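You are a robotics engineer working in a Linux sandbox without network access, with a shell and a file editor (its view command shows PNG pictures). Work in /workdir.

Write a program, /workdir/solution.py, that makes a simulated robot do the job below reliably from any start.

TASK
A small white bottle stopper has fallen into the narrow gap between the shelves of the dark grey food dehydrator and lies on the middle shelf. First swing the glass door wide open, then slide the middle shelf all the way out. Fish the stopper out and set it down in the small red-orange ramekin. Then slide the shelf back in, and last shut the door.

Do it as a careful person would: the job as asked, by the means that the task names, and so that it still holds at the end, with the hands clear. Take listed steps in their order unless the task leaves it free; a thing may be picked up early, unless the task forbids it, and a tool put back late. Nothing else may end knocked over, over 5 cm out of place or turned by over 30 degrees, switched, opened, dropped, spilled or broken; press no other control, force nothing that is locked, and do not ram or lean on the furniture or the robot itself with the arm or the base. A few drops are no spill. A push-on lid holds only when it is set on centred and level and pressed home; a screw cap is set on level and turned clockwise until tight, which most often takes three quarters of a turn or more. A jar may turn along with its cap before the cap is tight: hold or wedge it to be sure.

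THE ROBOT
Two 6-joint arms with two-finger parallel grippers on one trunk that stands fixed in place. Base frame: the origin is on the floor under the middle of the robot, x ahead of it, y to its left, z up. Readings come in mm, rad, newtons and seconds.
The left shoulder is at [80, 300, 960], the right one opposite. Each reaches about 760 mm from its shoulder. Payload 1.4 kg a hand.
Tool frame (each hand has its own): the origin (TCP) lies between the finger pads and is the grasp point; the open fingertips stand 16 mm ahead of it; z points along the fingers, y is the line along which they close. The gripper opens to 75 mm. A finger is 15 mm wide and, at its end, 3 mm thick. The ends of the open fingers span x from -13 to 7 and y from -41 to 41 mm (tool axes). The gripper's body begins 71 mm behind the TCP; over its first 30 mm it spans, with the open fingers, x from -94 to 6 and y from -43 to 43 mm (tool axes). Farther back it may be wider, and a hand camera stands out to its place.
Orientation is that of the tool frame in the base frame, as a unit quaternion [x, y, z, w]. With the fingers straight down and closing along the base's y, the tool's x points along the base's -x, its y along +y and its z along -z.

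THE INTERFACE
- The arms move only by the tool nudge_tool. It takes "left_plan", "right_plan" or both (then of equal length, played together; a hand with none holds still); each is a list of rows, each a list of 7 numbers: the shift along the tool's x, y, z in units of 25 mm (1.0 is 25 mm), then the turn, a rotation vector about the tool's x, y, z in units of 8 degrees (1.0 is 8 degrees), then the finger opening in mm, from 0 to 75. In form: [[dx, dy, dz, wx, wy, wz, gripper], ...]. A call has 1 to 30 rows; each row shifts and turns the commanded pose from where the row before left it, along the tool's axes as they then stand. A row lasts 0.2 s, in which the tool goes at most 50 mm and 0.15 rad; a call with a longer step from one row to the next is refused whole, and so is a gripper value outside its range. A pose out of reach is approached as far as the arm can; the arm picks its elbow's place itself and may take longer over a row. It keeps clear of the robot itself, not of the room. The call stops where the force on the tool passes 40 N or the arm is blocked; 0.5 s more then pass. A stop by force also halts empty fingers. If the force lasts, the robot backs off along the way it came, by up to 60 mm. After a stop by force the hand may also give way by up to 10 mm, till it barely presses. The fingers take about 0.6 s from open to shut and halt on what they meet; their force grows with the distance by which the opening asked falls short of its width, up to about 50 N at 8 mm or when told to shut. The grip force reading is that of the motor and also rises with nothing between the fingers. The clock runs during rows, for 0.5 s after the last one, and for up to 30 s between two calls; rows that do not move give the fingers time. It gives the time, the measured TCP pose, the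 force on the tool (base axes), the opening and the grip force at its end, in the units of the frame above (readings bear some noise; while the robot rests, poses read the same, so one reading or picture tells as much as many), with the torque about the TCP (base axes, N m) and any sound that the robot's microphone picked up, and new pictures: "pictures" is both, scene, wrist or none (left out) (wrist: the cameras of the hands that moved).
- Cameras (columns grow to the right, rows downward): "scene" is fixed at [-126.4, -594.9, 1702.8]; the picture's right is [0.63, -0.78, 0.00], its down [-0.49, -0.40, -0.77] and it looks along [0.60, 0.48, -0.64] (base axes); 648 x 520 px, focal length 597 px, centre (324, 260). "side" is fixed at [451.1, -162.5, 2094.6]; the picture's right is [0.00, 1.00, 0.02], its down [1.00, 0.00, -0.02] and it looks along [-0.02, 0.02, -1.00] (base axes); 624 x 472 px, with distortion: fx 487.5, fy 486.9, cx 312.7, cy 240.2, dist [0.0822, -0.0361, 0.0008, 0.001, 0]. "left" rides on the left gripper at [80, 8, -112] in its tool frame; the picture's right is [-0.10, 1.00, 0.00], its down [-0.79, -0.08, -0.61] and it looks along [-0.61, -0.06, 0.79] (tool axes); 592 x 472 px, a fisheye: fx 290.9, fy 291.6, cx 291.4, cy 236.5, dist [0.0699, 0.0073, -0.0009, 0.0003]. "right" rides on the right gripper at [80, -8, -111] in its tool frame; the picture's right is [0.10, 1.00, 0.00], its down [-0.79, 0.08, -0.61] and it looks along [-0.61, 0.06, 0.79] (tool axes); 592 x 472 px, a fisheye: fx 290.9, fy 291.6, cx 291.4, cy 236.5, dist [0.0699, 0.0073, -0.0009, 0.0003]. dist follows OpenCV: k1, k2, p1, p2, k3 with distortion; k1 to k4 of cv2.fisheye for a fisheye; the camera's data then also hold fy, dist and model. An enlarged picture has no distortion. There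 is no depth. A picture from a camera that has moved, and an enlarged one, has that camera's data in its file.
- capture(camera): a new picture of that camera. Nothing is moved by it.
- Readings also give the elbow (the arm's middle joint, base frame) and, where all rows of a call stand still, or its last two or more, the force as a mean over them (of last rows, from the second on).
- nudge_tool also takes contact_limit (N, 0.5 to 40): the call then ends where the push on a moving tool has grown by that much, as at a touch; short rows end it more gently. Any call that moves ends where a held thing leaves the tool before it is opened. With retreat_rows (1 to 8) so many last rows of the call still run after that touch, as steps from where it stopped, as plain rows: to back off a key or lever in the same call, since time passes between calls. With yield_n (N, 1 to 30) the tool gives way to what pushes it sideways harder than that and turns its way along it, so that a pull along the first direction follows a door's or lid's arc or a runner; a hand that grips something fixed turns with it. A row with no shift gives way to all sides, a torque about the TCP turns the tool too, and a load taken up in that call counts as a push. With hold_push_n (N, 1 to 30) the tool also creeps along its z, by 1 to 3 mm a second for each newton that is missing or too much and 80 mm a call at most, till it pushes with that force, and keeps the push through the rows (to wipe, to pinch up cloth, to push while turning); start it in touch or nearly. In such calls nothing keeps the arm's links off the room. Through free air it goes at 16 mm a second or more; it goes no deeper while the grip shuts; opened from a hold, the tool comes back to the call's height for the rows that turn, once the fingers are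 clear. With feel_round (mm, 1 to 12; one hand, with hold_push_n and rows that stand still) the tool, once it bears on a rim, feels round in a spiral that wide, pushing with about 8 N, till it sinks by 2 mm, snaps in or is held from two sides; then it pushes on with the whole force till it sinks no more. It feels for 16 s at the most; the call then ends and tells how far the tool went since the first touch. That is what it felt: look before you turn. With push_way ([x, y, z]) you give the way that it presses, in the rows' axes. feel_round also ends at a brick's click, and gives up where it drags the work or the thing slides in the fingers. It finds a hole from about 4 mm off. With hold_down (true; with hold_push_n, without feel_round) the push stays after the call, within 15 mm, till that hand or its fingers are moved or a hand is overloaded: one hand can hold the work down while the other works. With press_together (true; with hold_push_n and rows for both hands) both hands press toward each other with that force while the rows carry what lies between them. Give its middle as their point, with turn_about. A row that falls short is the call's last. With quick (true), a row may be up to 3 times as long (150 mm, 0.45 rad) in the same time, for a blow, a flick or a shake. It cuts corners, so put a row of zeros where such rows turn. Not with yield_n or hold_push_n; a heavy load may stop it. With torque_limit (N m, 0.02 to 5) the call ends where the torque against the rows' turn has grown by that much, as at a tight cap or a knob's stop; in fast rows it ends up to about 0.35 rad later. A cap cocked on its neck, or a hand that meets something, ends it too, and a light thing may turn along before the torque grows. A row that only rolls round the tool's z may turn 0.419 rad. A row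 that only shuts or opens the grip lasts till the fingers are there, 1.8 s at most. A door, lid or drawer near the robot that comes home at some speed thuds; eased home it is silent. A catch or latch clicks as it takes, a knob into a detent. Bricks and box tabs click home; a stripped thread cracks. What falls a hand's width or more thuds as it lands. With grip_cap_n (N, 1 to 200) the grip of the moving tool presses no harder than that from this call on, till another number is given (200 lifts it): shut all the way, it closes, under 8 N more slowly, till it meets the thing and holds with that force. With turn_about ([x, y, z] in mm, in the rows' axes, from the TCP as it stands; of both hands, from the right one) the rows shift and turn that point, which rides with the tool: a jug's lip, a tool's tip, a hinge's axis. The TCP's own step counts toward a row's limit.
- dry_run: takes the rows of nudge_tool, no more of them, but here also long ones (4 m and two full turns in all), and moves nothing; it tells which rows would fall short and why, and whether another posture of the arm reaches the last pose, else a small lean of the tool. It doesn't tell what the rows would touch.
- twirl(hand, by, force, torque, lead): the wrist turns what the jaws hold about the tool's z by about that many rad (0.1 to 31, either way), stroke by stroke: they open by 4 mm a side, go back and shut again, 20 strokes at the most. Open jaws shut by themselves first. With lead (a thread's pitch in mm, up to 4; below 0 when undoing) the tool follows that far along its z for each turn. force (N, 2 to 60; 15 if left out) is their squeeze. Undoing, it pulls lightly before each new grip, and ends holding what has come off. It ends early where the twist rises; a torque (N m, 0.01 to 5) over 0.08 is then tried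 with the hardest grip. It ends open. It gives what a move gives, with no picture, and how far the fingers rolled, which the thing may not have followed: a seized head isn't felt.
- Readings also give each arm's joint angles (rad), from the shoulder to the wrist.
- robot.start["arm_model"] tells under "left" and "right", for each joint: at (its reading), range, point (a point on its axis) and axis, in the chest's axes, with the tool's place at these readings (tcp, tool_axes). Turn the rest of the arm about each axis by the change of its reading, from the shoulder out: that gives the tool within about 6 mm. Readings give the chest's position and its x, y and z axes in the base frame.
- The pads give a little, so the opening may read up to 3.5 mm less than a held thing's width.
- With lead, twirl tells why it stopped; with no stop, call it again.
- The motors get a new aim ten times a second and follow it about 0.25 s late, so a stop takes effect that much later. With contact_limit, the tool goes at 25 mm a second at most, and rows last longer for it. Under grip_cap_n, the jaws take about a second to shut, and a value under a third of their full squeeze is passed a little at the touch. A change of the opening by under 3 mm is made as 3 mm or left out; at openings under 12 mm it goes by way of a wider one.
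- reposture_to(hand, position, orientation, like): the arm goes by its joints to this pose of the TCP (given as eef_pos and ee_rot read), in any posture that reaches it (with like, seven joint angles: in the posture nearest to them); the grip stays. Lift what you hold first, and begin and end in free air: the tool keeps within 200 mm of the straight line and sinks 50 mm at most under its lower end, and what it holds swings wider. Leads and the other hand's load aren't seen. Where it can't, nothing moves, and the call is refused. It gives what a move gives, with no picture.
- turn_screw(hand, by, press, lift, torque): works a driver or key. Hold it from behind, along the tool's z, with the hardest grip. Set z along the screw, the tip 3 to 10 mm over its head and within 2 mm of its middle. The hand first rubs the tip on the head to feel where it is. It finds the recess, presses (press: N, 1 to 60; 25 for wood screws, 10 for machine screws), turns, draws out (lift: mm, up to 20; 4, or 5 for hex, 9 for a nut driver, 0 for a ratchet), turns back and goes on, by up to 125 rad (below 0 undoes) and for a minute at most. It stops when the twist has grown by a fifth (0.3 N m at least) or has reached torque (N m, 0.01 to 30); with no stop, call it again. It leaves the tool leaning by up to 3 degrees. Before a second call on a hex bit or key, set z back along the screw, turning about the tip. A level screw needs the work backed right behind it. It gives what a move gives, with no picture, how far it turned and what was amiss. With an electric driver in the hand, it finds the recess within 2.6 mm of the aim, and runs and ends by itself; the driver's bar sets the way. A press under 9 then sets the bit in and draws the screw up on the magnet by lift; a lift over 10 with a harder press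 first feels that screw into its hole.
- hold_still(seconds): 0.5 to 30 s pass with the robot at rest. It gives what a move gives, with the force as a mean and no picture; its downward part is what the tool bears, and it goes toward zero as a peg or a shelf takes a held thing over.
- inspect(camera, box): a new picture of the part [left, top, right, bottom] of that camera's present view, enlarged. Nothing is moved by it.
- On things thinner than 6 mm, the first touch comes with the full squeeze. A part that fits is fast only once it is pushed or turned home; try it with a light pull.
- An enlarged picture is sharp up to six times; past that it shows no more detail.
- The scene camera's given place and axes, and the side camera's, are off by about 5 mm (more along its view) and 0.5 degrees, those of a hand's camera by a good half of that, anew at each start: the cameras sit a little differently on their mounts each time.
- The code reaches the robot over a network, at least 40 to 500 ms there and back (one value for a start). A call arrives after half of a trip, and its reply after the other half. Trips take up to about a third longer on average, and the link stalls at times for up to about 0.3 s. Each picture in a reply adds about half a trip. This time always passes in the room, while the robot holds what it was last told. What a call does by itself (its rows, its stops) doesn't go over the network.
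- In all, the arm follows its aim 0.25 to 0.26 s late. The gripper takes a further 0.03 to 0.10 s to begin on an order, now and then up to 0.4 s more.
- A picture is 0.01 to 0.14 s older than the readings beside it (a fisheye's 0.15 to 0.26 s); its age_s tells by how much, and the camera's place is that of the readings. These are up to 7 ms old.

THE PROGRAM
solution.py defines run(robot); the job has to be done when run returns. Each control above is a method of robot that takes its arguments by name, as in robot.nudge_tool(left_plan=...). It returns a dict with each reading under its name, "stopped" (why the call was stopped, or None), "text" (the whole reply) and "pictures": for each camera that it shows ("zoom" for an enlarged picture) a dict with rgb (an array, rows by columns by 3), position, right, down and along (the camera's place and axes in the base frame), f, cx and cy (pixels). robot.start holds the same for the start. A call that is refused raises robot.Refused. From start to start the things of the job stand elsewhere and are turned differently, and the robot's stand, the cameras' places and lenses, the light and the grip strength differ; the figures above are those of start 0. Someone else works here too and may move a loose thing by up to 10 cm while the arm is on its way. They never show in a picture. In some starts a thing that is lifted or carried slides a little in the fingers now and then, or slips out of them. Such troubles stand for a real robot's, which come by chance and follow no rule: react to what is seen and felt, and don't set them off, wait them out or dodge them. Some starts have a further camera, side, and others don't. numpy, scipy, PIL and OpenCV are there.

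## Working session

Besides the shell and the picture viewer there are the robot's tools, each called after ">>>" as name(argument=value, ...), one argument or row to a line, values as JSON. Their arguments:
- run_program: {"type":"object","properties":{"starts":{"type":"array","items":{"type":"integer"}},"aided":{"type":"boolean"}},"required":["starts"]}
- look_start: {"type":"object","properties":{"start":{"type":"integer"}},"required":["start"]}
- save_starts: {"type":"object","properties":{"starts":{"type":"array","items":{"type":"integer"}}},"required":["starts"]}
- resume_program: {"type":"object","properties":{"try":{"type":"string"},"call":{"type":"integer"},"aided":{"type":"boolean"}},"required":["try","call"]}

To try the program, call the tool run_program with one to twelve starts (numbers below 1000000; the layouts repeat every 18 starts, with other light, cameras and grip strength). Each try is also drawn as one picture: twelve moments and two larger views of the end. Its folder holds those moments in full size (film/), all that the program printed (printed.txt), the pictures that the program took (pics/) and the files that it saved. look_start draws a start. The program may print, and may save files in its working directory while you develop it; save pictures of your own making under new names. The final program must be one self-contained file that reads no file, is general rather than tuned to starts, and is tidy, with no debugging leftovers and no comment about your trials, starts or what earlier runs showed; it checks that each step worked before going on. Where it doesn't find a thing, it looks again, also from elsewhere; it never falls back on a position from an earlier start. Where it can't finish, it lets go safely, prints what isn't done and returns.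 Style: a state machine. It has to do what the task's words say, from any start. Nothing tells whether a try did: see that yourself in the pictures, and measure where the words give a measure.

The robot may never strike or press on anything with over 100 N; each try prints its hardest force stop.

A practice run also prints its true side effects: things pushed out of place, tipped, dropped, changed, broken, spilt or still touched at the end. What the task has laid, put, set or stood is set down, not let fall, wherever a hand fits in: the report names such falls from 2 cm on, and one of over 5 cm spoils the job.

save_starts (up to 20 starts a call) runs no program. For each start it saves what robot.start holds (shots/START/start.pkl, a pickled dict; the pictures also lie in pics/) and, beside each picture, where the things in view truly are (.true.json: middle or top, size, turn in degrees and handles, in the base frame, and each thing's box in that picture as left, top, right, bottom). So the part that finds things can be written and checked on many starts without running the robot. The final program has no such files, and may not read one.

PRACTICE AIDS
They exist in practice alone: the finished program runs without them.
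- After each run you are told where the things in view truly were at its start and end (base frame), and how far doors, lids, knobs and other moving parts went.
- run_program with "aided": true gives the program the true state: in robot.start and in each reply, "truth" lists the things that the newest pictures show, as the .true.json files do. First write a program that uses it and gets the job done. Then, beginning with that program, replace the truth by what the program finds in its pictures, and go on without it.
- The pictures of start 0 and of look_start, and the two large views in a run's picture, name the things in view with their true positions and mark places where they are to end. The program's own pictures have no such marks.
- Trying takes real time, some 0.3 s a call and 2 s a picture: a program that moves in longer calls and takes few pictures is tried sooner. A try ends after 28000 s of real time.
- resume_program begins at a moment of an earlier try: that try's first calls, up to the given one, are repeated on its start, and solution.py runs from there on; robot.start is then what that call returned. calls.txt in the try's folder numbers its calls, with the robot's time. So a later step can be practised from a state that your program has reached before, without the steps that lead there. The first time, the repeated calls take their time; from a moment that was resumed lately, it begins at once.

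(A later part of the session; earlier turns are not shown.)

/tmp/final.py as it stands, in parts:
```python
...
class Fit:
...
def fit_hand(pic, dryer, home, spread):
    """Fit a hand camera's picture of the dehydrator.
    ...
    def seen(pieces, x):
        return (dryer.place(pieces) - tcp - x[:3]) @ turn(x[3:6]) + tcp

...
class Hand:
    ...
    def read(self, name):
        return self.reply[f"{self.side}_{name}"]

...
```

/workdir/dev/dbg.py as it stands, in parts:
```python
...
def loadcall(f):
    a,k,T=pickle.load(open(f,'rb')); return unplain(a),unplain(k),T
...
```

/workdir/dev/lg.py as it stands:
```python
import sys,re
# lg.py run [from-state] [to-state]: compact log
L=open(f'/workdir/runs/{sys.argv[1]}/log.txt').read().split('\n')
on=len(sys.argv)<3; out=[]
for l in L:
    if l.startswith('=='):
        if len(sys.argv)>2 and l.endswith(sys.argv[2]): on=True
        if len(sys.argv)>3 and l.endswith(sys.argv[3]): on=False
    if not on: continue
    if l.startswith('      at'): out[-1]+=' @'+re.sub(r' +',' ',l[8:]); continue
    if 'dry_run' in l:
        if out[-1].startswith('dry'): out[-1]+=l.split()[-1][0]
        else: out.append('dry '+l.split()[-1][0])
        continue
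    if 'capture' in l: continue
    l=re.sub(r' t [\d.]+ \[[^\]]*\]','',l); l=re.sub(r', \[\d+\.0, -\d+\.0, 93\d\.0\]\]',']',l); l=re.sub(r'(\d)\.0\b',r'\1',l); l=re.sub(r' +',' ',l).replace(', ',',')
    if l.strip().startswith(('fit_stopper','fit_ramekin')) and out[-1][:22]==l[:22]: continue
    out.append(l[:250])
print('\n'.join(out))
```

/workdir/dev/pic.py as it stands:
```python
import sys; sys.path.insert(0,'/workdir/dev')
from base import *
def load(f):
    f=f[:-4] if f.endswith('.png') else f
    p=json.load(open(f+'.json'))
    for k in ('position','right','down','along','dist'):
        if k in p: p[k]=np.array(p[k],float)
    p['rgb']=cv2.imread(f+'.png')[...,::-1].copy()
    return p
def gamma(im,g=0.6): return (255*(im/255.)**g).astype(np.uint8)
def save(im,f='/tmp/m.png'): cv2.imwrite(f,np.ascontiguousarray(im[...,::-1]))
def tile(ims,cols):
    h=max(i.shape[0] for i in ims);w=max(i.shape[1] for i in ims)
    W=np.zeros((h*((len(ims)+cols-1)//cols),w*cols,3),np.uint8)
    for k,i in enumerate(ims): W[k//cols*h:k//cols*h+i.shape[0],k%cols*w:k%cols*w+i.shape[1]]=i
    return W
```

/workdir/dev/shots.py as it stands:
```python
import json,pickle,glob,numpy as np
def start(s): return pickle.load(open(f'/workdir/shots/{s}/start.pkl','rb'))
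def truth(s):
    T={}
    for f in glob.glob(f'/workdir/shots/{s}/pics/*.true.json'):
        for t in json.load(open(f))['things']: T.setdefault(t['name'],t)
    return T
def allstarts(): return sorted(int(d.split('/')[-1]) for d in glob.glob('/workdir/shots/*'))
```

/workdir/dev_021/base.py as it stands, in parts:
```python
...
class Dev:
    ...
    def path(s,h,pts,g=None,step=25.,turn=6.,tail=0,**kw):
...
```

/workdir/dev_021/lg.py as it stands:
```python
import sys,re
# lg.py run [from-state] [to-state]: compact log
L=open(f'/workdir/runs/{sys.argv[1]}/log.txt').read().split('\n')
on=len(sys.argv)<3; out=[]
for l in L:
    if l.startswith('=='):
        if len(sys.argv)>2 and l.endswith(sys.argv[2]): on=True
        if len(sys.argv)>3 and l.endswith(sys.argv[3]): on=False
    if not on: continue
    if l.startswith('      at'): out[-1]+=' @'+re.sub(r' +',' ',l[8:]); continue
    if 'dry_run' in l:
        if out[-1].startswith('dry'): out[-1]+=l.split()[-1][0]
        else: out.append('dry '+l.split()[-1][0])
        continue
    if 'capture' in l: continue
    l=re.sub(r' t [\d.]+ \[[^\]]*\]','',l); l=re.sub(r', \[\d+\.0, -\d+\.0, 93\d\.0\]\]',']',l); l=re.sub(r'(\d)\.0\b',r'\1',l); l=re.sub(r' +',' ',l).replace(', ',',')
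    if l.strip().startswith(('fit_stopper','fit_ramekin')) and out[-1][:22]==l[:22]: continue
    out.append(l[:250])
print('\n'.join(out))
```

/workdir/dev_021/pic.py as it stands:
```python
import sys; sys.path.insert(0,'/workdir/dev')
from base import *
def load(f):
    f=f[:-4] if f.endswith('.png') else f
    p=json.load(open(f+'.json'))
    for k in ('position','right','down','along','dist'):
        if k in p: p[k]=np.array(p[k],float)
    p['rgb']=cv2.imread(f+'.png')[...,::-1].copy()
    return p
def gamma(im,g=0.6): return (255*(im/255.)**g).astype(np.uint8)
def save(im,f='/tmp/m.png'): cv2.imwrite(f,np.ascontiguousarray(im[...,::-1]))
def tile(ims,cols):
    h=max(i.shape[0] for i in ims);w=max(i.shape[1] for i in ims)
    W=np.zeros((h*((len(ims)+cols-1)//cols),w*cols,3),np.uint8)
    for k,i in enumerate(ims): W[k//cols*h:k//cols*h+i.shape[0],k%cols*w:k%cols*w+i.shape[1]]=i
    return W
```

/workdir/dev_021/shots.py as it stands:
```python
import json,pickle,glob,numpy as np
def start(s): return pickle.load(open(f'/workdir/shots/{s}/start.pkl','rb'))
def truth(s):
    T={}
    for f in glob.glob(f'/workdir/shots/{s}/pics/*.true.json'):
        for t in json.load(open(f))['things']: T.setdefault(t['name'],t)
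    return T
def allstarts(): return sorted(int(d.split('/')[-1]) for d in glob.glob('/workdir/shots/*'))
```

View /tmp/m.png

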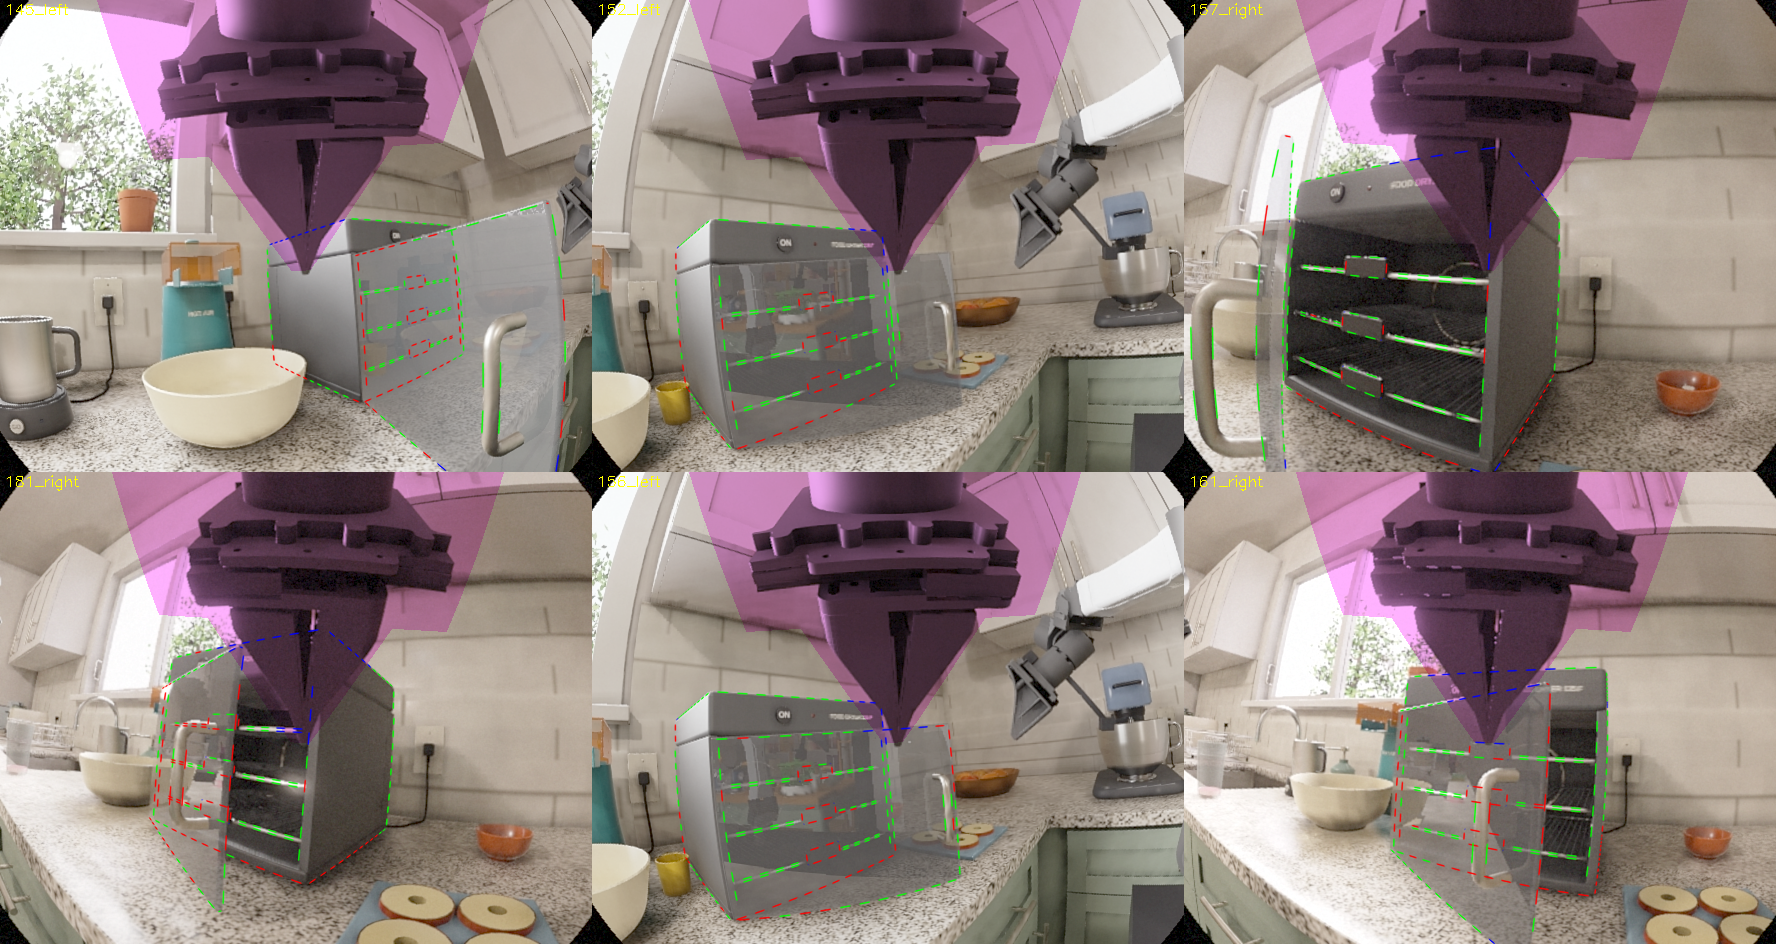

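```bash
cd /workdir; ls runs | awk -F_ '{print $1}' | uniq -c | tr '\n' ';'; echo; ls runs/*/*fit_hand.pkl | wc -l; for r in runs/0{1,2}*; do if [ -f $r/log.txt ]; then n=$(sed -n '/State.SHUT_DOOR/,$p' $r/log.txt | grep -c "^[0-9]* r "); c=$(sed -n '/State.SHUT_DOOR/,$p' $r/log.txt | grep -c click); echo -n "$(basename $r):$n/$c "; fi; done; nproc
```

```text
      1 002;      1 003;      1 004;      1 005;      1 010;      1 011;      3 012;      1 013;      1 014;      2 015;      8 016;      1 017;      1 018;      8 019;      6 020;     12 021;      4 022;      6 023;      4 024;     12 025;      1 026;
865
010_start0:0/0 011_start0:0/0 012_start16:0/0 012_start17:0/0 012_start4:0/0 013_start0:0/0 014_start0:0/0 015_start0:4/1 015_start16:18/1 016_start1:4/1 016_start2:4/1 016_start3:0/0 016_start5:0/0 016_start6:4/1 016_start7:17/1 016_start8:4/1 016_start9:5/1 019_start10:4/1 019_start11:4/1 019_start12:4/1 019_start13:5/1 019_start14:5/1 019_start15:6/1 019_start17:4/1 019_start3:4/1 020_start18:5/1 020_start22:5/1 020_start23:5/1 020_start25:22/0 020_start28:4/1 020_start31:4/1 021_start100001:4/1 021_start123456:5/1 021_start200002:4/1 021_start234567:5/1 021_start300003:4/1 021_start345678:4/1 021_start400004:4/1 021_start500005:5/1 021_start600006:5/1 021_start700007:5/1 021_start800008:5/1 021_start900009:5/1 022_start10:0/0 022_start14:0/0 022_start3:0/0 022_start4:0/0 023_start21:4/1 023_start24:5/1 023_start26:0/0 023_start29:4/1 023_start33:5/1 023_start34:5/1 024_start3:4/1 024_start42:4/1 024_start43:6/1 024_start52:4/1 026_start180017:4/1 2
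```

```bash
cd /workdir; for r in 015_start16 016_start7 020_start25 019_start15 024_start43; do echo "#### $r"; python3 dev/lg.py $r SHUT_DOOR | awk '/fit_hand/{n++; if(n>1) next} !/fit_hand/{n=0} {print}' | cut -c1-170; done
```

```text
#### 015_start16
== State.SHUT_DOOR
158 r 6 F [-0.1,-1.5,1] g 0 41.4 [29.3,-0,[820,-407,933],0]  @ [ 466.4 -118.2 1116.1] lag [-1. 0.4 2. ] 
 fit_hand [ 1.6 -1.4 3.4 0.7 -0.1 -0.1 28.7 0. ] q 0.58 [0.58,0.49,0.71] 0.2s
161 r 2 F [-4.4,-4.5,-1.9] g 0 41.7 [29.3,-0,[820,-407,933],0]  @ [ 516.5 -94.6 1116.4] lag [-0.8 4.2 7.6] 
162 r 14 F [-4.8,-0.4,-1.7] g 0 41.1 [-0,0,[820,-407,933],0] ['heard: click'] @ [ 650.3 -136.1 1117. ] lag [-0.9 0.2 5.4] 
163 r 6 F [5.6,0.9,3] g 0 41.7 [-0,0,[820,-407,933],0]  @ [ 538.8 -200.1 1081.3] lag [-6.6 -2.5 6.8] 
 fit_hand [-0.8 4.2 -4.6 -0.1 -0.6 -0.6 0. 0. ] q 0.60 [0.56,0.27,0.79] 0.1s
== State.SHUT_DOOR
166 r 3 F [-8.8,-1.9,-4.9] g 0 41.4 [-0,0,[820,-407,933],0]  @ [ 602. -193.7 1113.1] lag [-1.2 3.5 5. ] 
 fit_hand [-0. -2.8 1.7 -0. 0.3 -0.2 0.1 0. ] q 0.59 [0.56,0.4,0.72] 0.1s
169 r 4 F [4.3,1.6,3.3] g 0 41.6 [-0,0,[820,-407,933],0]  @ [ 639.2 -139.6 1124.3] lag [-2.6 3.3 -2. ] 
170 r 14 F [5.4,1.9,0.6] g 0 41.5 [-0,0,[820,-407,933],0]  @ [ 655.9 -136.7 1108. ] lag [-6.5 0.7 14.5] 
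171 r 2 F [-4,-0.7,-2.2] g 0 41.3 [-0,0,[820,-407,933],0]  @ [ 656.2 -136.8 1108. ] lag [-1.8 0.8 14.5] 
172 r 2 F [-7.8,-2.2,-2.7] g 0 41.9 [-0,0,[820,-407,933],0]  @ [ 661.1 -135.9 1120.5] lag [-1.7 -0.1 2. ] 
173 r 2 F [-7.1,-2.4,-3.8] g 0 41.4 [-0,0,[820,-407,933],0]  @ [ 665.8 -135.7 1117.2] lag [-1.4 -0.3 5.3] 
174 r 2 F [-11.4,-2.2,-3.6] g 0 41.7 [-0,0,[820,-407,933],0]  @ [ 666.4 -135.8 1117.1] lag [ 3. -0.2 5.4] 
175 r 2 F [-12.6,-3,-3.3] g 0 41.4 [-0,0,[820,-407,933],0]  @ [ 666.6 -133.1 1106.7] lag [ 7.8 -2.9 15.8] 
176 r 2 F [-14.4,-3.1,-2.8] g 0 41.1 [-0,0,[820,-407,933],0]  @ [ 666.6 -131. 1104. ] lag [12.8 -5. 18.5] 
177 r 2 F [-16.4,-2.4,-3.6] g 0 41.4 [-0,0,[820,-407,933],0]  @ [ 667. -129. 1099.1] lag [17.4 -7.1 23.4] 
178 r 2 F [-18.3,-3,-2.9] g 0 41.4 [-0,0,[820,-407,933],0]  @ [ 667.1 -127.4 1095.1] lag [22.3 -8.7 27.4] 
179 r 2 F [-19.6,-2.7,-2.8] g 0 41.7 [-0,0,[820,-407,933],0]  @ [ 667.3 -125.4 1089.1] lag [ 27.1 -10.7 33.4] 
180 r 2 F [-19.1,-1.4,-2.2] g 0 41.4 [-0,0,[820,-407,933],0]  @ [ 667.9 -123.1 1083. ] lag [ 31.5 -13. 39.5] 
181 r 7 F [6.3,2,2.4] g 0 41.4 [0,0,[820,-407,933],0]  @ [ 537.4 -199.4 1081.8] lag [-5.2 -3.3 6.3] 
 fit_hand [-0.4 2.3 -1.1 -0.1 -0.1 0.2 0.2 0. ] q 0.60 [0.57,0.3,0.74] 0.2s

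#### 016_start7
== State.SHUT_DOOR
118 r 6 F [-1.5,-2.7,-0.6] g 0 41.2 [29.8,0.5,[730,-330,933],0]  @ [ 380.8 -119.8 1111.2] lag [3. 2.1 2.5] 
 fit_hand [-0.5 0.8 1.7 -0.4 0.7 -0.4 29.7 2. ] q 0.52 [0.55,0.3,0.62] 0.3s
121 r 2 F [-0.4,-2.1,0.3] g 0 41.4 [29.8,0.5,[730,-330,933],0]  @ [ 429.4 -93.9 1114.7] lag [3.4 4.1 5. ] 
122 r 14 F [-4.5,-2.3,-3] g 0 41.6 [0,0.5,[730,-330,933],0] ['heard: click'] @ [ 564.9 -139.1 1114.9] lag [5.1 1.5 3.1] 
123 r 6 F [4.1,2.3,4.5] g 0 41.5 [0,0.5,[730,-330,933],0]  @ [ 453.7 -204.1 1083.7] lag [-0.8 -0.4 0. ] 
 fit_hand [-1.9 5.3 -3.3 1.5 -0.1 -0.3 1.9 2. ] q 0.55 [0.52,0.3,0.73] 0.2s
== State.SHUT_DOOR
126 r 3 F [-6,-1.2,-4.3] g 0 41.6 [0,0.5,[730,-330,933],0]  @ [ 519.1 -193.1 1112.3] lag [3.1 1. 1.5] 
 fit_hand [ 0.2 -3.1 0.9 0. 0.4 0. -0.1 2. ] q 0.57 [0.54,0.44,0.73] 0.2s
129 r 4 F [-1.3,-2,0.4] g 0 42 [0,0.5,[730,-330,933],0]  @ [ 554.9 -140.3 1120.7] lag [ 2.7 2.3 -2.8] 
130 r 14 F [6.7,3.4,2.3] g 0 41.9 [0,0.5,[730,-330,933],0]  @ [ 571.7 -136.8 1114.5] lag [-1.8 -0.8 3.6] 
131 r 2 F [-1.4,-0.7,-2] g 0 41.2 [0,0.5,[730,-330,933],0]  @ [ 572.7 -138.6 1114. ] lag [2.2 1. 4.1] 
132 r 2 F [-4.9,-2.4,-2.8] g 0 41.8 [0,0.5,[730,-330,933],0]  @ [ 576.4 -137.2 1118.5] lag [ 3.5 0.5 -0.1] 
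133 r 2 F [-7.5,-3.4,-4.2] g 0 41.1 [0,0.5,[730,-330,933],0]  @ [ 581.2 -137.1 1115.1] lag [3.7 0.5 1.3] 
134 r 2 F [-6,-1.9,-3.4] g 0 41.6 [-0,0.5,[730,-330,933],0]  @ [ 583.3 -136.9 1115.3] lag [6.6 0.5 0.8] 
135 r 2 F [-11.3,-2,-2] g 0 41.2 [-0,0.5,[730,-330,933],0]  @ [ 583.8 -136.9 1115.1] lag [11.1 0.5 0.6] 
136 r 2 F [-10.6,-1.7,-3.8] g 0 41.5 [-0,0.5,[730,-330,933],0]  @ [ 584.3 -133.1 1096.2] lag [15.6 -3.3 19.2] 
137 r 4 F [-13.9,-1.2,-2.5] g 0 41.7 [-0,0.5,[730,-330,933],0]  @ [ 584.8 -130.5 1103.9] lag [20.1 -7.7 20.6] 
138 r 3 F [-14.5,-0.5,0.2] g 0 41.8 [-0,0.5,[730,-330,933],0]  @ [ 585. -131.5 1105.8] lag [24.9 -9.9 24. ] 
139 r 3 F [-16.9,-0.5,-3.8] g 0 41.5 [-0,0.5,[730,-330,933],0]  @ [ 585.9 -132.2 1104.3] lag [ 29. -11.9 29.9] 
140 r 7 F [0,1.4,-0.7] g 0 41.5 [0,0.5,[730,-330,933],0]  @ [ 455. -204.3 1082.9] lag [-2.1 -0.2 0.9] 
 fit_hand [-0.4 2.9 -0.3 -0. -0.3 -0.1 0.1 2. ] q 0.56 [0.53,0.29,0.76] 0.1s

#### 020_start25
== State.SHUT_DOOR
201 r 6 F [-0.5,-0.4,0.5] g 0 41.5 [29.2,0,[506,-168,926],112]  @ [ 363.3 -119.9 1107.7] lag [2.3 2.6 0.3] 
 fit_hand [-1.6 0.9 -0.4 -0.5 0.3 -0.4 29.3 1.5] q 0.54 [0.57,0.34,0.66] 0.2s
204 r 2 F [-0.4,-2.8,-0.2] g 0 41.7 [29.2,0,[506,-168,926],112]  @ [ 411.3 -92.5 1110.9] lag [1.4 5.2 3. ] 
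205 r 14 F [-7.5,-1.7,-3.4] g 0 41.5 [4.6,0,[580,-150,930],90]  @ [ 542.6 -132.8 1110.2] lag [6.2 0.1 2.1] 
206 r 2 F [-9.6,-1.4,-4] g 0 41.5 [4.6,0,[580,-150,930],90]  @ [ 543. -130.5 1108. ] lag [ 9.8 -2.2 4.3] 
207 r 2 F [-11.3,0,-4.4] g 0 41.8 [4.6,0,[580,-150,930],90]  @ [ 543.9 -127.6 1105. ] lag [12.9 -6.2 8.4] 
208 r 3 F [-12,-1.2,-2.4] g 0 41.5 [4.5,0,[580,-150,930],90]  @ [ 544.4 -127.5 1104.1] lag [16.5 -8.8 11.9] 
209 r 3 F [-12.4,-1.3,-3.1] g 0 41.6 [4.5,0,[580,-150,930],90]  @ [ 544.7 -127.8 1103. ] lag [ 20.2 -11.2 16. ] 
210 r 3 F [-14.1,-1.5,-4.8] g 0 41.9 [4.5,0,[580,-150,930],90]  @ [ 545.4 -127.4 1102.9] lag [ 23.5 -14. 19.7] 
211 r 3 F [-15.7,0.3,-3.6] g 0 41.3 [4.5,0,[580,-150,930],90]  @ [ 545.9 -127. 1102.8] lag [ 27. -17.1 23.5] 
212 r 3 F [-17.7,-1.1,-4.3] g 0 41.8 [4.5,0,[580,-150,930],90]  @ [ 546.2 -128.6 1102.7] lag [ 30.8 -18.3 27.3] 
213 r 7 F [3.5,2,2.3] g 0 41.5 [4.6,0,[580,-150,930],90]  @ [ 435.5 -201.4 1080.8] lag [-3.1 0.7 -2.8] 
 fit_hand [ 4.3 -6.5 1.4 1.5 1.3 1.2 2.1 1.5] q 0.58 [0.54,0.38,0.73] 0.2s
== State.SHUT_DOOR
216 r 3 F [-6.8,-2.1,-5.5] g 0 41.1 [4.6,0,[580,-150,930],90]  @ [ 499.6 -191.2 1108.2] lag [ 1.1 3.8 -0.2] 
 fit_hand [-4. 9.4 -1.5 -0.4 -0.4 -1.5 4.9 1.5] q 0.58 [0.54,0.47,0.75] 0.2s
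219 r 3 F [-1.4,-1.6,1] g 0 41.4 [4.6,0,[580,-150,930],90]  @ [ 512.2 -132.2 1117.3] lag [ 2.3 2.1 -4.9] 
220 r 14 F [-5,-0.1,-0.7] g 0 42 [4.6,0,[580,-150,930],90]  @ [ 542.5 -134. 1113.3] lag [ 6.3 1.4 -1. ] 
221 r 2 F [-10.3,-2.1,-1.8] g 0 41.9 [4.5,0,[580,-150,930],90]  @ [ 542.9 -134. 1113.1] lag [ 9.9 1.4 -0.8] 
222 r 2 F [-12.4,-1.4,-2.9] g 0 41.5 [4.5,0,[580,-150,930],90]  @ [ 544.2 -127.6 1101.2] lag [12.6 -5. 11.2] 
223 r 4 F [-10.4,-0.1,-1.9] g 0 41.5 [4.5,0,[580,-150,930],90]  @ [ 544.3 -126.7 1106.3] lag [16.5 -9. 12.2] 
224 r 3 F [-11.6,0.4,-1.9] g 0 41 [4.5,0,[580,-150,930],90]  @ [ 545.1 -126.8 1105.7] lag [ 19.7 -12.5 16.3] 
225 r 3 F [-16.9,-1.7,-5.1] g 0 41.8 [4.5,0,[580,-150,930],90]  @ [ 545.2 -129.7 1106.2] lag [ 23.7 -13.2 19.6] 
226 r 3 F [-15.9,-0.3,-3.1] g 0 41.1 [4.5,0,[580,-151,930],90]  @ [ 545.7 -129.5 1105.4] lag [ 27.2 -15.5 23.9] 
227 r 3 F [-17.7,0.1,-4.5] g 0 41 [4.5,0,[580,-151,930],90]  @ [ 546.2 -129.1 1105.1] lag [ 30.7 -18.1 28.2] 
228 r 7 F [4.8,2.1,3.1] g 0 41.5 [4.6,0,[580,-151,930],90]  @ [ 432.3 -199.5 1080.7] lag [ 0.1 -1.1 -2.7] 
 fit_hand [-0.4 2.3 -0.5 0.2 -0.4 0.1 0.1 1.5] q 0.57 [0.56,0.06,0.74] 0.2s

#### 019_start15
== State.SHUT_DOOR
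135 r 6 F [0.8,0.2,1.6] g 0 39.7 [29.5,0,[736,-405,933],0]  @ [ 367. -117.4 1108.7] lag [4.6 0.2 2.1] 
 fit_hand [ 2.5 -4.2 0.6 -0.4 1.3 0.9 28.4 1.4] q 0.52 [0.54,0.37,0.65] 0.2s
138 r 3 F [-3.4,-4.3,-4.7] g 0 39.4 [29.5,0,[736,-405,933],0]  @ [ 420.1 -94.9 1114.6] lag [4.9 2.5 2.1] 
139 r 14 F [0.4,0.1,0.2] g 0 39.5 [5.7,0,[736,-405,933],0]  @ [ 552. -137.4 1114. ] lag [5.7 0.8 1.1] 
140 r 2 F [-4.2,-1.4,-2.4] g 0 39.6 [4.9,0,[736,-405,933],0]  @ [ 555.8 -136.4 1113. ] lag [ 5.9 -0.2 2.1] 
141 r 2 F [-5.1,-0.8,-2.6] g 0 39.3 [-0,0,[736,-405,933],0] ['heard: click'] @ [ 559.9 -136.2 1115.2] lag [ 5.8 -0.9 0.4] 
142 r 6 F [4.2,1.7,2.9] g 0 39 [-0,0,[736,-405,933],0]  @ [ 443.7 -202.3 1084.2] lag [-3. -1.4 -3.4] 
 fit_hand [-0.9 -3.2 1.1 -0. 0.1 -0.4 -2.5 1.4] q 0.57 [0.53,0.39,0.77] 0.2s

#### 024_start43
== State.SHUT_DOOR
123 r 7 F [-1.7,-4.9,-4.7] g 0 41.4 [30.5,0,[727,-326,933],0]  @ [ 360.6 -102.3 1109. ] lag [ 2.1 -0.9 5. ] 
 fit_hand [ 3.5 -3.6 5.1 -0.4 1.7 0.8 29.5 1.4] q 0.52 [0.54,0.35,0.63] 0.3s
126 r 3 F [0.2,-0.7,1.6] g 0 41.9 [30.5,0,[727,-326,933],0]  @ [ 414.1 -78.3 1118.8] lag [ 1.5 -0.8 1.2] 
127 r 14 F [-2.8,-0.5,-0.2] g 0 41.3 [5.2,0,[727,-326,933],0]  @ [ 548.9 -126.4 1116.8] lag [ 3. -0.6 1.5] 
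128 r 2 F [-4.5,-1.5,-2.1] g 0 41.6 [2.8,0,[727,-326,933],0]  @ [ 552.4 -125.7 1116.6] lag [ 3.5 -1.3 1.7] 
129 r 2 F [-5.8,-0.8,-2.8] g 0 41.8 [-0,0,[727,-326,933],0] ['heard: click'] @ [ 556. -125.4 1116.9] lag [ 3.9 -2. 1.5] 
130 r 6 F [5.4,2.2,3.2] g 0 41.7 [-0,0,[727,-326,933],0]  @ [ 437.5 -190.1 1087.2] lag [-3. -3.2 -3.2] 
 fit_hand [-4.7 0. -4. 1.2 -0. -0.4 -2.3 1.4] q 0.58 [0.54,0.41,0.79] 0.2s
```

```bash
cd /workdir; cat > /tmp/f2.py <<'EOF'
import os; os.environ['OMP_NUM_THREADS']='1'; os.environ['OPENBLAS_NUM_THREADS']='1'
exec(open('/workdir/dev/dbg.py').read())
cv2.setNumThreads(1)
import re
from multiprocessing import Pool
jobs=[]
for log in sorted(glob.glob('/workdir/runs/0[12]*/log.txt')):
    run=log.split('/')[-2]
    if int(run[:3])<16: continue
    state=None;n=0;seen=set();k=0;looks=[]
    for l in open(log):
        if l.startswith('=='): state=l.split('.')[-1].strip();k=0
        m=re.match(r'(\d+) ',l)
        if m: n=int(m.group(1))
        if l.strip().startswith('fit_hand') and n not in seen:
            seen.add(n); x=np.array(l.split('[')[1].split(']')[0].split(),float); k+=1
            if state in('PUSH_DOOR','SWING_DOOR','SHUT_DOOR') or (state in('PULL_SHELF',) and k==3) or (state=='PUSH_SHELF' and k==4):
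                jobs.append((run,n,state,k,x))
def work(j):
    run,n,state,k,x=j
    f=f'/workdir/runs/{run}/{n:03d}_fit_hand.pkl'
    if not os.path.exists(f): return None
    (pic,dryer,home,spread),_,T=loadcall(f)
    true=T.get('dehydrator door',{}).get('now')
    prof=[]
    near=np.r_[1.2,1.2,1.2,.3,.3,.3,4.4,.1]
    for v in [x[6],*np.linspace(0,110,12)]:
        h=x.copy();h[6]=v
        ft=fit_hand(pic,dryer,h,near)
        prof.append((ft.x[6],ft.support[ft.view==1].sum(),ft.seen[ft.view==1].sum()))
    return run,n,state,k,x,true,np.array(prof)
print(len(jobs),flush=True)
with Pool(2) as p: res=[r for r in p.map(work,jobs,chunksize=4) if r]
pickle.dump(res,open('/tmp/prof.pkl','wb'))
EOF
time timeout 570 python3 /tmp/f2.py
```

```text
343
real	6m13.961s
user	11m14.532s
sys	0m54.821s
```

```bash
cd /workdir; cat > /tmp/f3.py <<'EOF'
import pickle,numpy as np,collections
res=pickle.load(open('/tmp/prof.pkl','rb'))
G=collections.defaultdict(list)
for run,n,state,k,x,true,prof in res:
    t=true if true is not None else x[6]
    G[(state,k,'shut' if t<8 else 'ajar' if t<70 else 'wide')].append((run,n,t,x[6],prof))
def z(p,b): return (p[:,1]-b*np.maximum(p[:,2],6))/np.sqrt(np.maximum(p[:,2],6))
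for key,L in sorted(G.items()):
    rows=[]
    for run,n,t,x6,prof in L:
        ok=abs(prof[:,0]-t)<5
        if not ok.any(): print('none near',run,n,t); continue
        q=prof[:,1]/np.maximum(prof[:,2],6); e=prof[:,1]-.25*prof[:,2]; zz=z(prof,.2)
        rows.append([x6-t,prof[ok,2].max()]+[v for s in (q,e,zz) for v in (s[ok].max(),s[~ok].max(),s[ok].max()-s[~ok].max())])
    R=np.array(rows)
    print(key,len(R),'err %.1f..%.1f'%(R[:,0].min(),R[:,0].max()),'n %d'%np.median(R[:,1]))
    for i,nm in enumerate(('q','e','z')):
        c=R[:,2+3*i:5+3*i]
        print('    %s true min %.2f med %.2f | false med %.2f max %.2f | margin min %.2f  wrong %d'%(nm,c[:,0].min(),np.median(c[:,0]),np.median(c[:,1]),c[:,1].max(),c[:,2].min(),(c[:,2]<0).sum()))
EOF
python3 /tmp/f3.py
```

```text
('PULL_SHELF', 3, 'wide') 45 err -0.6..0.1 n 33
    q true min 0.73 med 0.80 | false med 0.28 max 0.41 | margin min 0.40  wrong 0
    e true min 15.77 med 18.29 | false med 0.77 max 4.39 | margin min 13.75  wrong 0
    z true min 3.03 med 3.46 | false med 0.41 max 1.11 | margin min 2.38  wrong 0
('PUSH_DOOR', 1, 'ajar') 37 err -0.3..0.1 n 32
    q true min 0.47 med 0.62 | false med 0.37 max 0.44 | margin min 0.06  wrong 0
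    e true min 7.13 med 12.46 | false med 2.86 max 4.47 | margin min 3.14  wrong 0
    z true min 1.53 med 2.48 | false med 0.82 max 1.17 | margin min 0.51  wrong 0
('PUSH_DOOR', 1, 'wide') 8 err -0.8..-0.4 n 31
    q true min 0.81 med 0.87 | false med 0.33 max 0.37 | margin min 0.48  wrong 0
    e true min 17.35 med 19.17 | false med 1.79 max 3.16 | margin min 15.85  wrong 0
    z true min 3.40 med 3.72 | false med 0.61 max 0.88 | margin min 2.84  wrong 0
('PUSH_DOOR', 2, 'wide') 37 err -1.2..0.0 n 31
    q true min 0.76 med 0.89 | false med 0.31 max 0.38 | margin min 0.45  wrong 0
    e true min 15.40 med 19.46 | false med 1.70 max 3.45 | margin min 13.40  wrong 0
    z true min 3.09 med 3.80 | false med 0.59 max 0.92 | margin min 2.45  wrong 0
('PUSH_SHELF', 4, 'wide') 44 err -0.8..0.4 n 33
    q true min 0.79 med 0.86 | false med 0.32 max 0.44 | margin min 0.42  wrong 0
    e true min 17.68 med 20.09 | false med 2.06 max 5.41 | margin min 15.19  wrong 0
    z true min 3.37 med 3.79 | false med 0.65 max 1.29 | margin min 2.59  wrong 0
('SHUT_DOOR', 1, 'ajar') 42 err -2.4..1.5 n 29
    q true min 0.26 med 0.37 | false med 0.33 max 0.37 | margin min -0.07  wrong 8
    e true min 0.36 med 3.58 | false med 2.66 max 3.95 | margin min -2.26  wrong 11
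    z true min 0.34 med 0.93 | false med 0.75 max 0.97 | margin min -0.41  wrong 11
('SHUT_DOOR', 1, 'shut') 2 err -0.1..0.3 n 16
    q true min 0.44 med 0.46 | false med 0.27 max 0.28 | margin min 0.19  wrong 0
    e true min 1.67 med 1.74 | false med 0.49 max 0.88 | margin min 0.94  wrong 0
    z true min 0.60 med 0.63 | false med 0.36 max 0.43 | margin min 0.23  wrong 0
('SHUT_DOOR', 2, 'shut') 44 err -4.5..2.0 n 4
    q true min 0.21 med 0.35 | false med 0.32 max 0.37 | margin min -0.10  wrong 13
    e true min 0.27 med 1.12 | false med 2.12 max 3.66 | margin min -2.71  wrong 37
    z true min 0.03 med 0.40 | false med 0.66 max 0.94 | margin min -0.66  wrong 38
('SWING_DOOR', 1, 'wide') 42 err -4.3..0.8 n 32
    q true min 0.26 med 0.49 | false med 0.33 max 0.49 | margin min -0.01  wrong 1
    e true min 0.17 med 7.67 | false med 1.35 max 5.51 | margin min -0.30  wrong 1
    z true min 0.31 med 1.66 | false med 0.50 max 1.21 | margin min 0.20  wrong 0
('SWING_DOOR', 2, 'ajar') 42 err -0.6..0.1 n 34
    q true min 0.43 med 0.51 | false med 0.33 max 0.52 | margin min 0.01  wrong 0
    e true min 6.05 med 8.90 | false med 1.92 max 4.81 | margin min 2.93  wrong 0
    z true min 1.33 med 1.82 | false med 0.62 max 1.13 | margin min 0.51  wrong 0
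```

```bash
cd /workdir; cat > /tmp/f4.py <<'EOF'
import os; os.environ['OMP_NUM_THREADS']='1'; os.environ['OPENBLAS_NUM_THREADS']='1'
exec(open('/workdir/dev/dbg.py').read())
cv2.setNumThreads(1)
import re,collections
from multiprocessing import Pool
jobs=[]
for log in sorted(glob.glob('/workdir/runs/02[1346]*/log.txt')):
    run=log.split('/')[-2]
    state=None;n=0;seen=set();k=0
    for l in open(log):
        if l.startswith('=='): state=l.split('.')[-1].strip();k=0
        m=re.match(r'(\d+) ',l)
        if m: n=int(m.group(1))
        if l.strip().startswith('fit_hand') and n not in seen:
            seen.add(n); x=np.array(l.split('[')[1].split(']')[0].split(),float); k+=1
            if (state=='PULL_SHELF' and k==3) or (state=='PUSH_SHELF' and k in(1,4)): jobs.append((run,n,state,k,x))
def work(j):
    run,n,state,k,x=j
    (pic,dryer,home,spread),_,T=loadcall(f'/workdir/runs/{run}/{n:03d}_fit_hand.pkl')
    prof=[]
    for v in [x[7],*np.linspace(0,180,12)]:
        h=x.copy();h[7]=v
        ft=fit_hand(pic,dryer,h,np.r_[1.2,1.2,1.2,.3,.3,.3,.1,7.2])
        prof.append((ft.x[7],ft.support[ft.view==2].sum(),ft.seen[ft.view==2].sum()))
    return state,k,x,np.array(prof)
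with Pool(2) as p: res=p.map(work,jobs,chunksize=3)
G=collections.defaultdict(list)
for s,k,x,p in res:
    e=p[:,1]-.25*p[:,2]; ok=abs(p[:,0]-x[7])<8
    G[s,k].append((e[0],e[~ok].max(),p[0,2],x[7]))
for k,v in G.items():
    v=np.array(v); print(k,len(v),'true min %.1f med %.1f false med %.1f max %.1f n %d'%(v[:,0].min(),np.median(v[:,0]),np.median(v[:,1]),v[:,1].max(),np.median(v[:,2])),'shelf',v[:,3].min(),v[:,3].max(),'margin',(v[:,0]-v[:,1]).min().round(1))
EOF
time timeout 500 python3 /tmp/f4.py; cat dev/sub.py
```

```text
('PULL_SHELF', 3) 23 true min 6.3 med 8.0 false med 0.8 max 3.0 n 22 shelf 178.9 180.3 margin 4.9
('PUSH_SHELF', 1) 22 true min 6.4 med 7.8 false med 0.9 max 2.5 n 22 shelf 178.0 180.2 margin 4.6
('PUSH_SHELF', 4) 22 true min 11.1 med 12.8 false med 0.9 max 3.2 n 22 shelf 1.2 3.0 margin 9.6
def sub(f,pairs):
    f='/workdir/dev/'+f
    s=open(f).read()
    for a,b in pairs:
        assert s.count(a)==1,(f,a,s.count(a))
        s=s.replace(a,b)
    open(f,'w').write(s)
def between(f,a,b,new):
    f='/workdir/dev/'+f
    s=open(f).read(); i=s.index(a); j=s.index(b,i) if b else len(s)
    open(f,'w').write(s[:i]+new+s[j:])
real	1m2.897s
user	1m56.676s
sys	0m6.473s
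```

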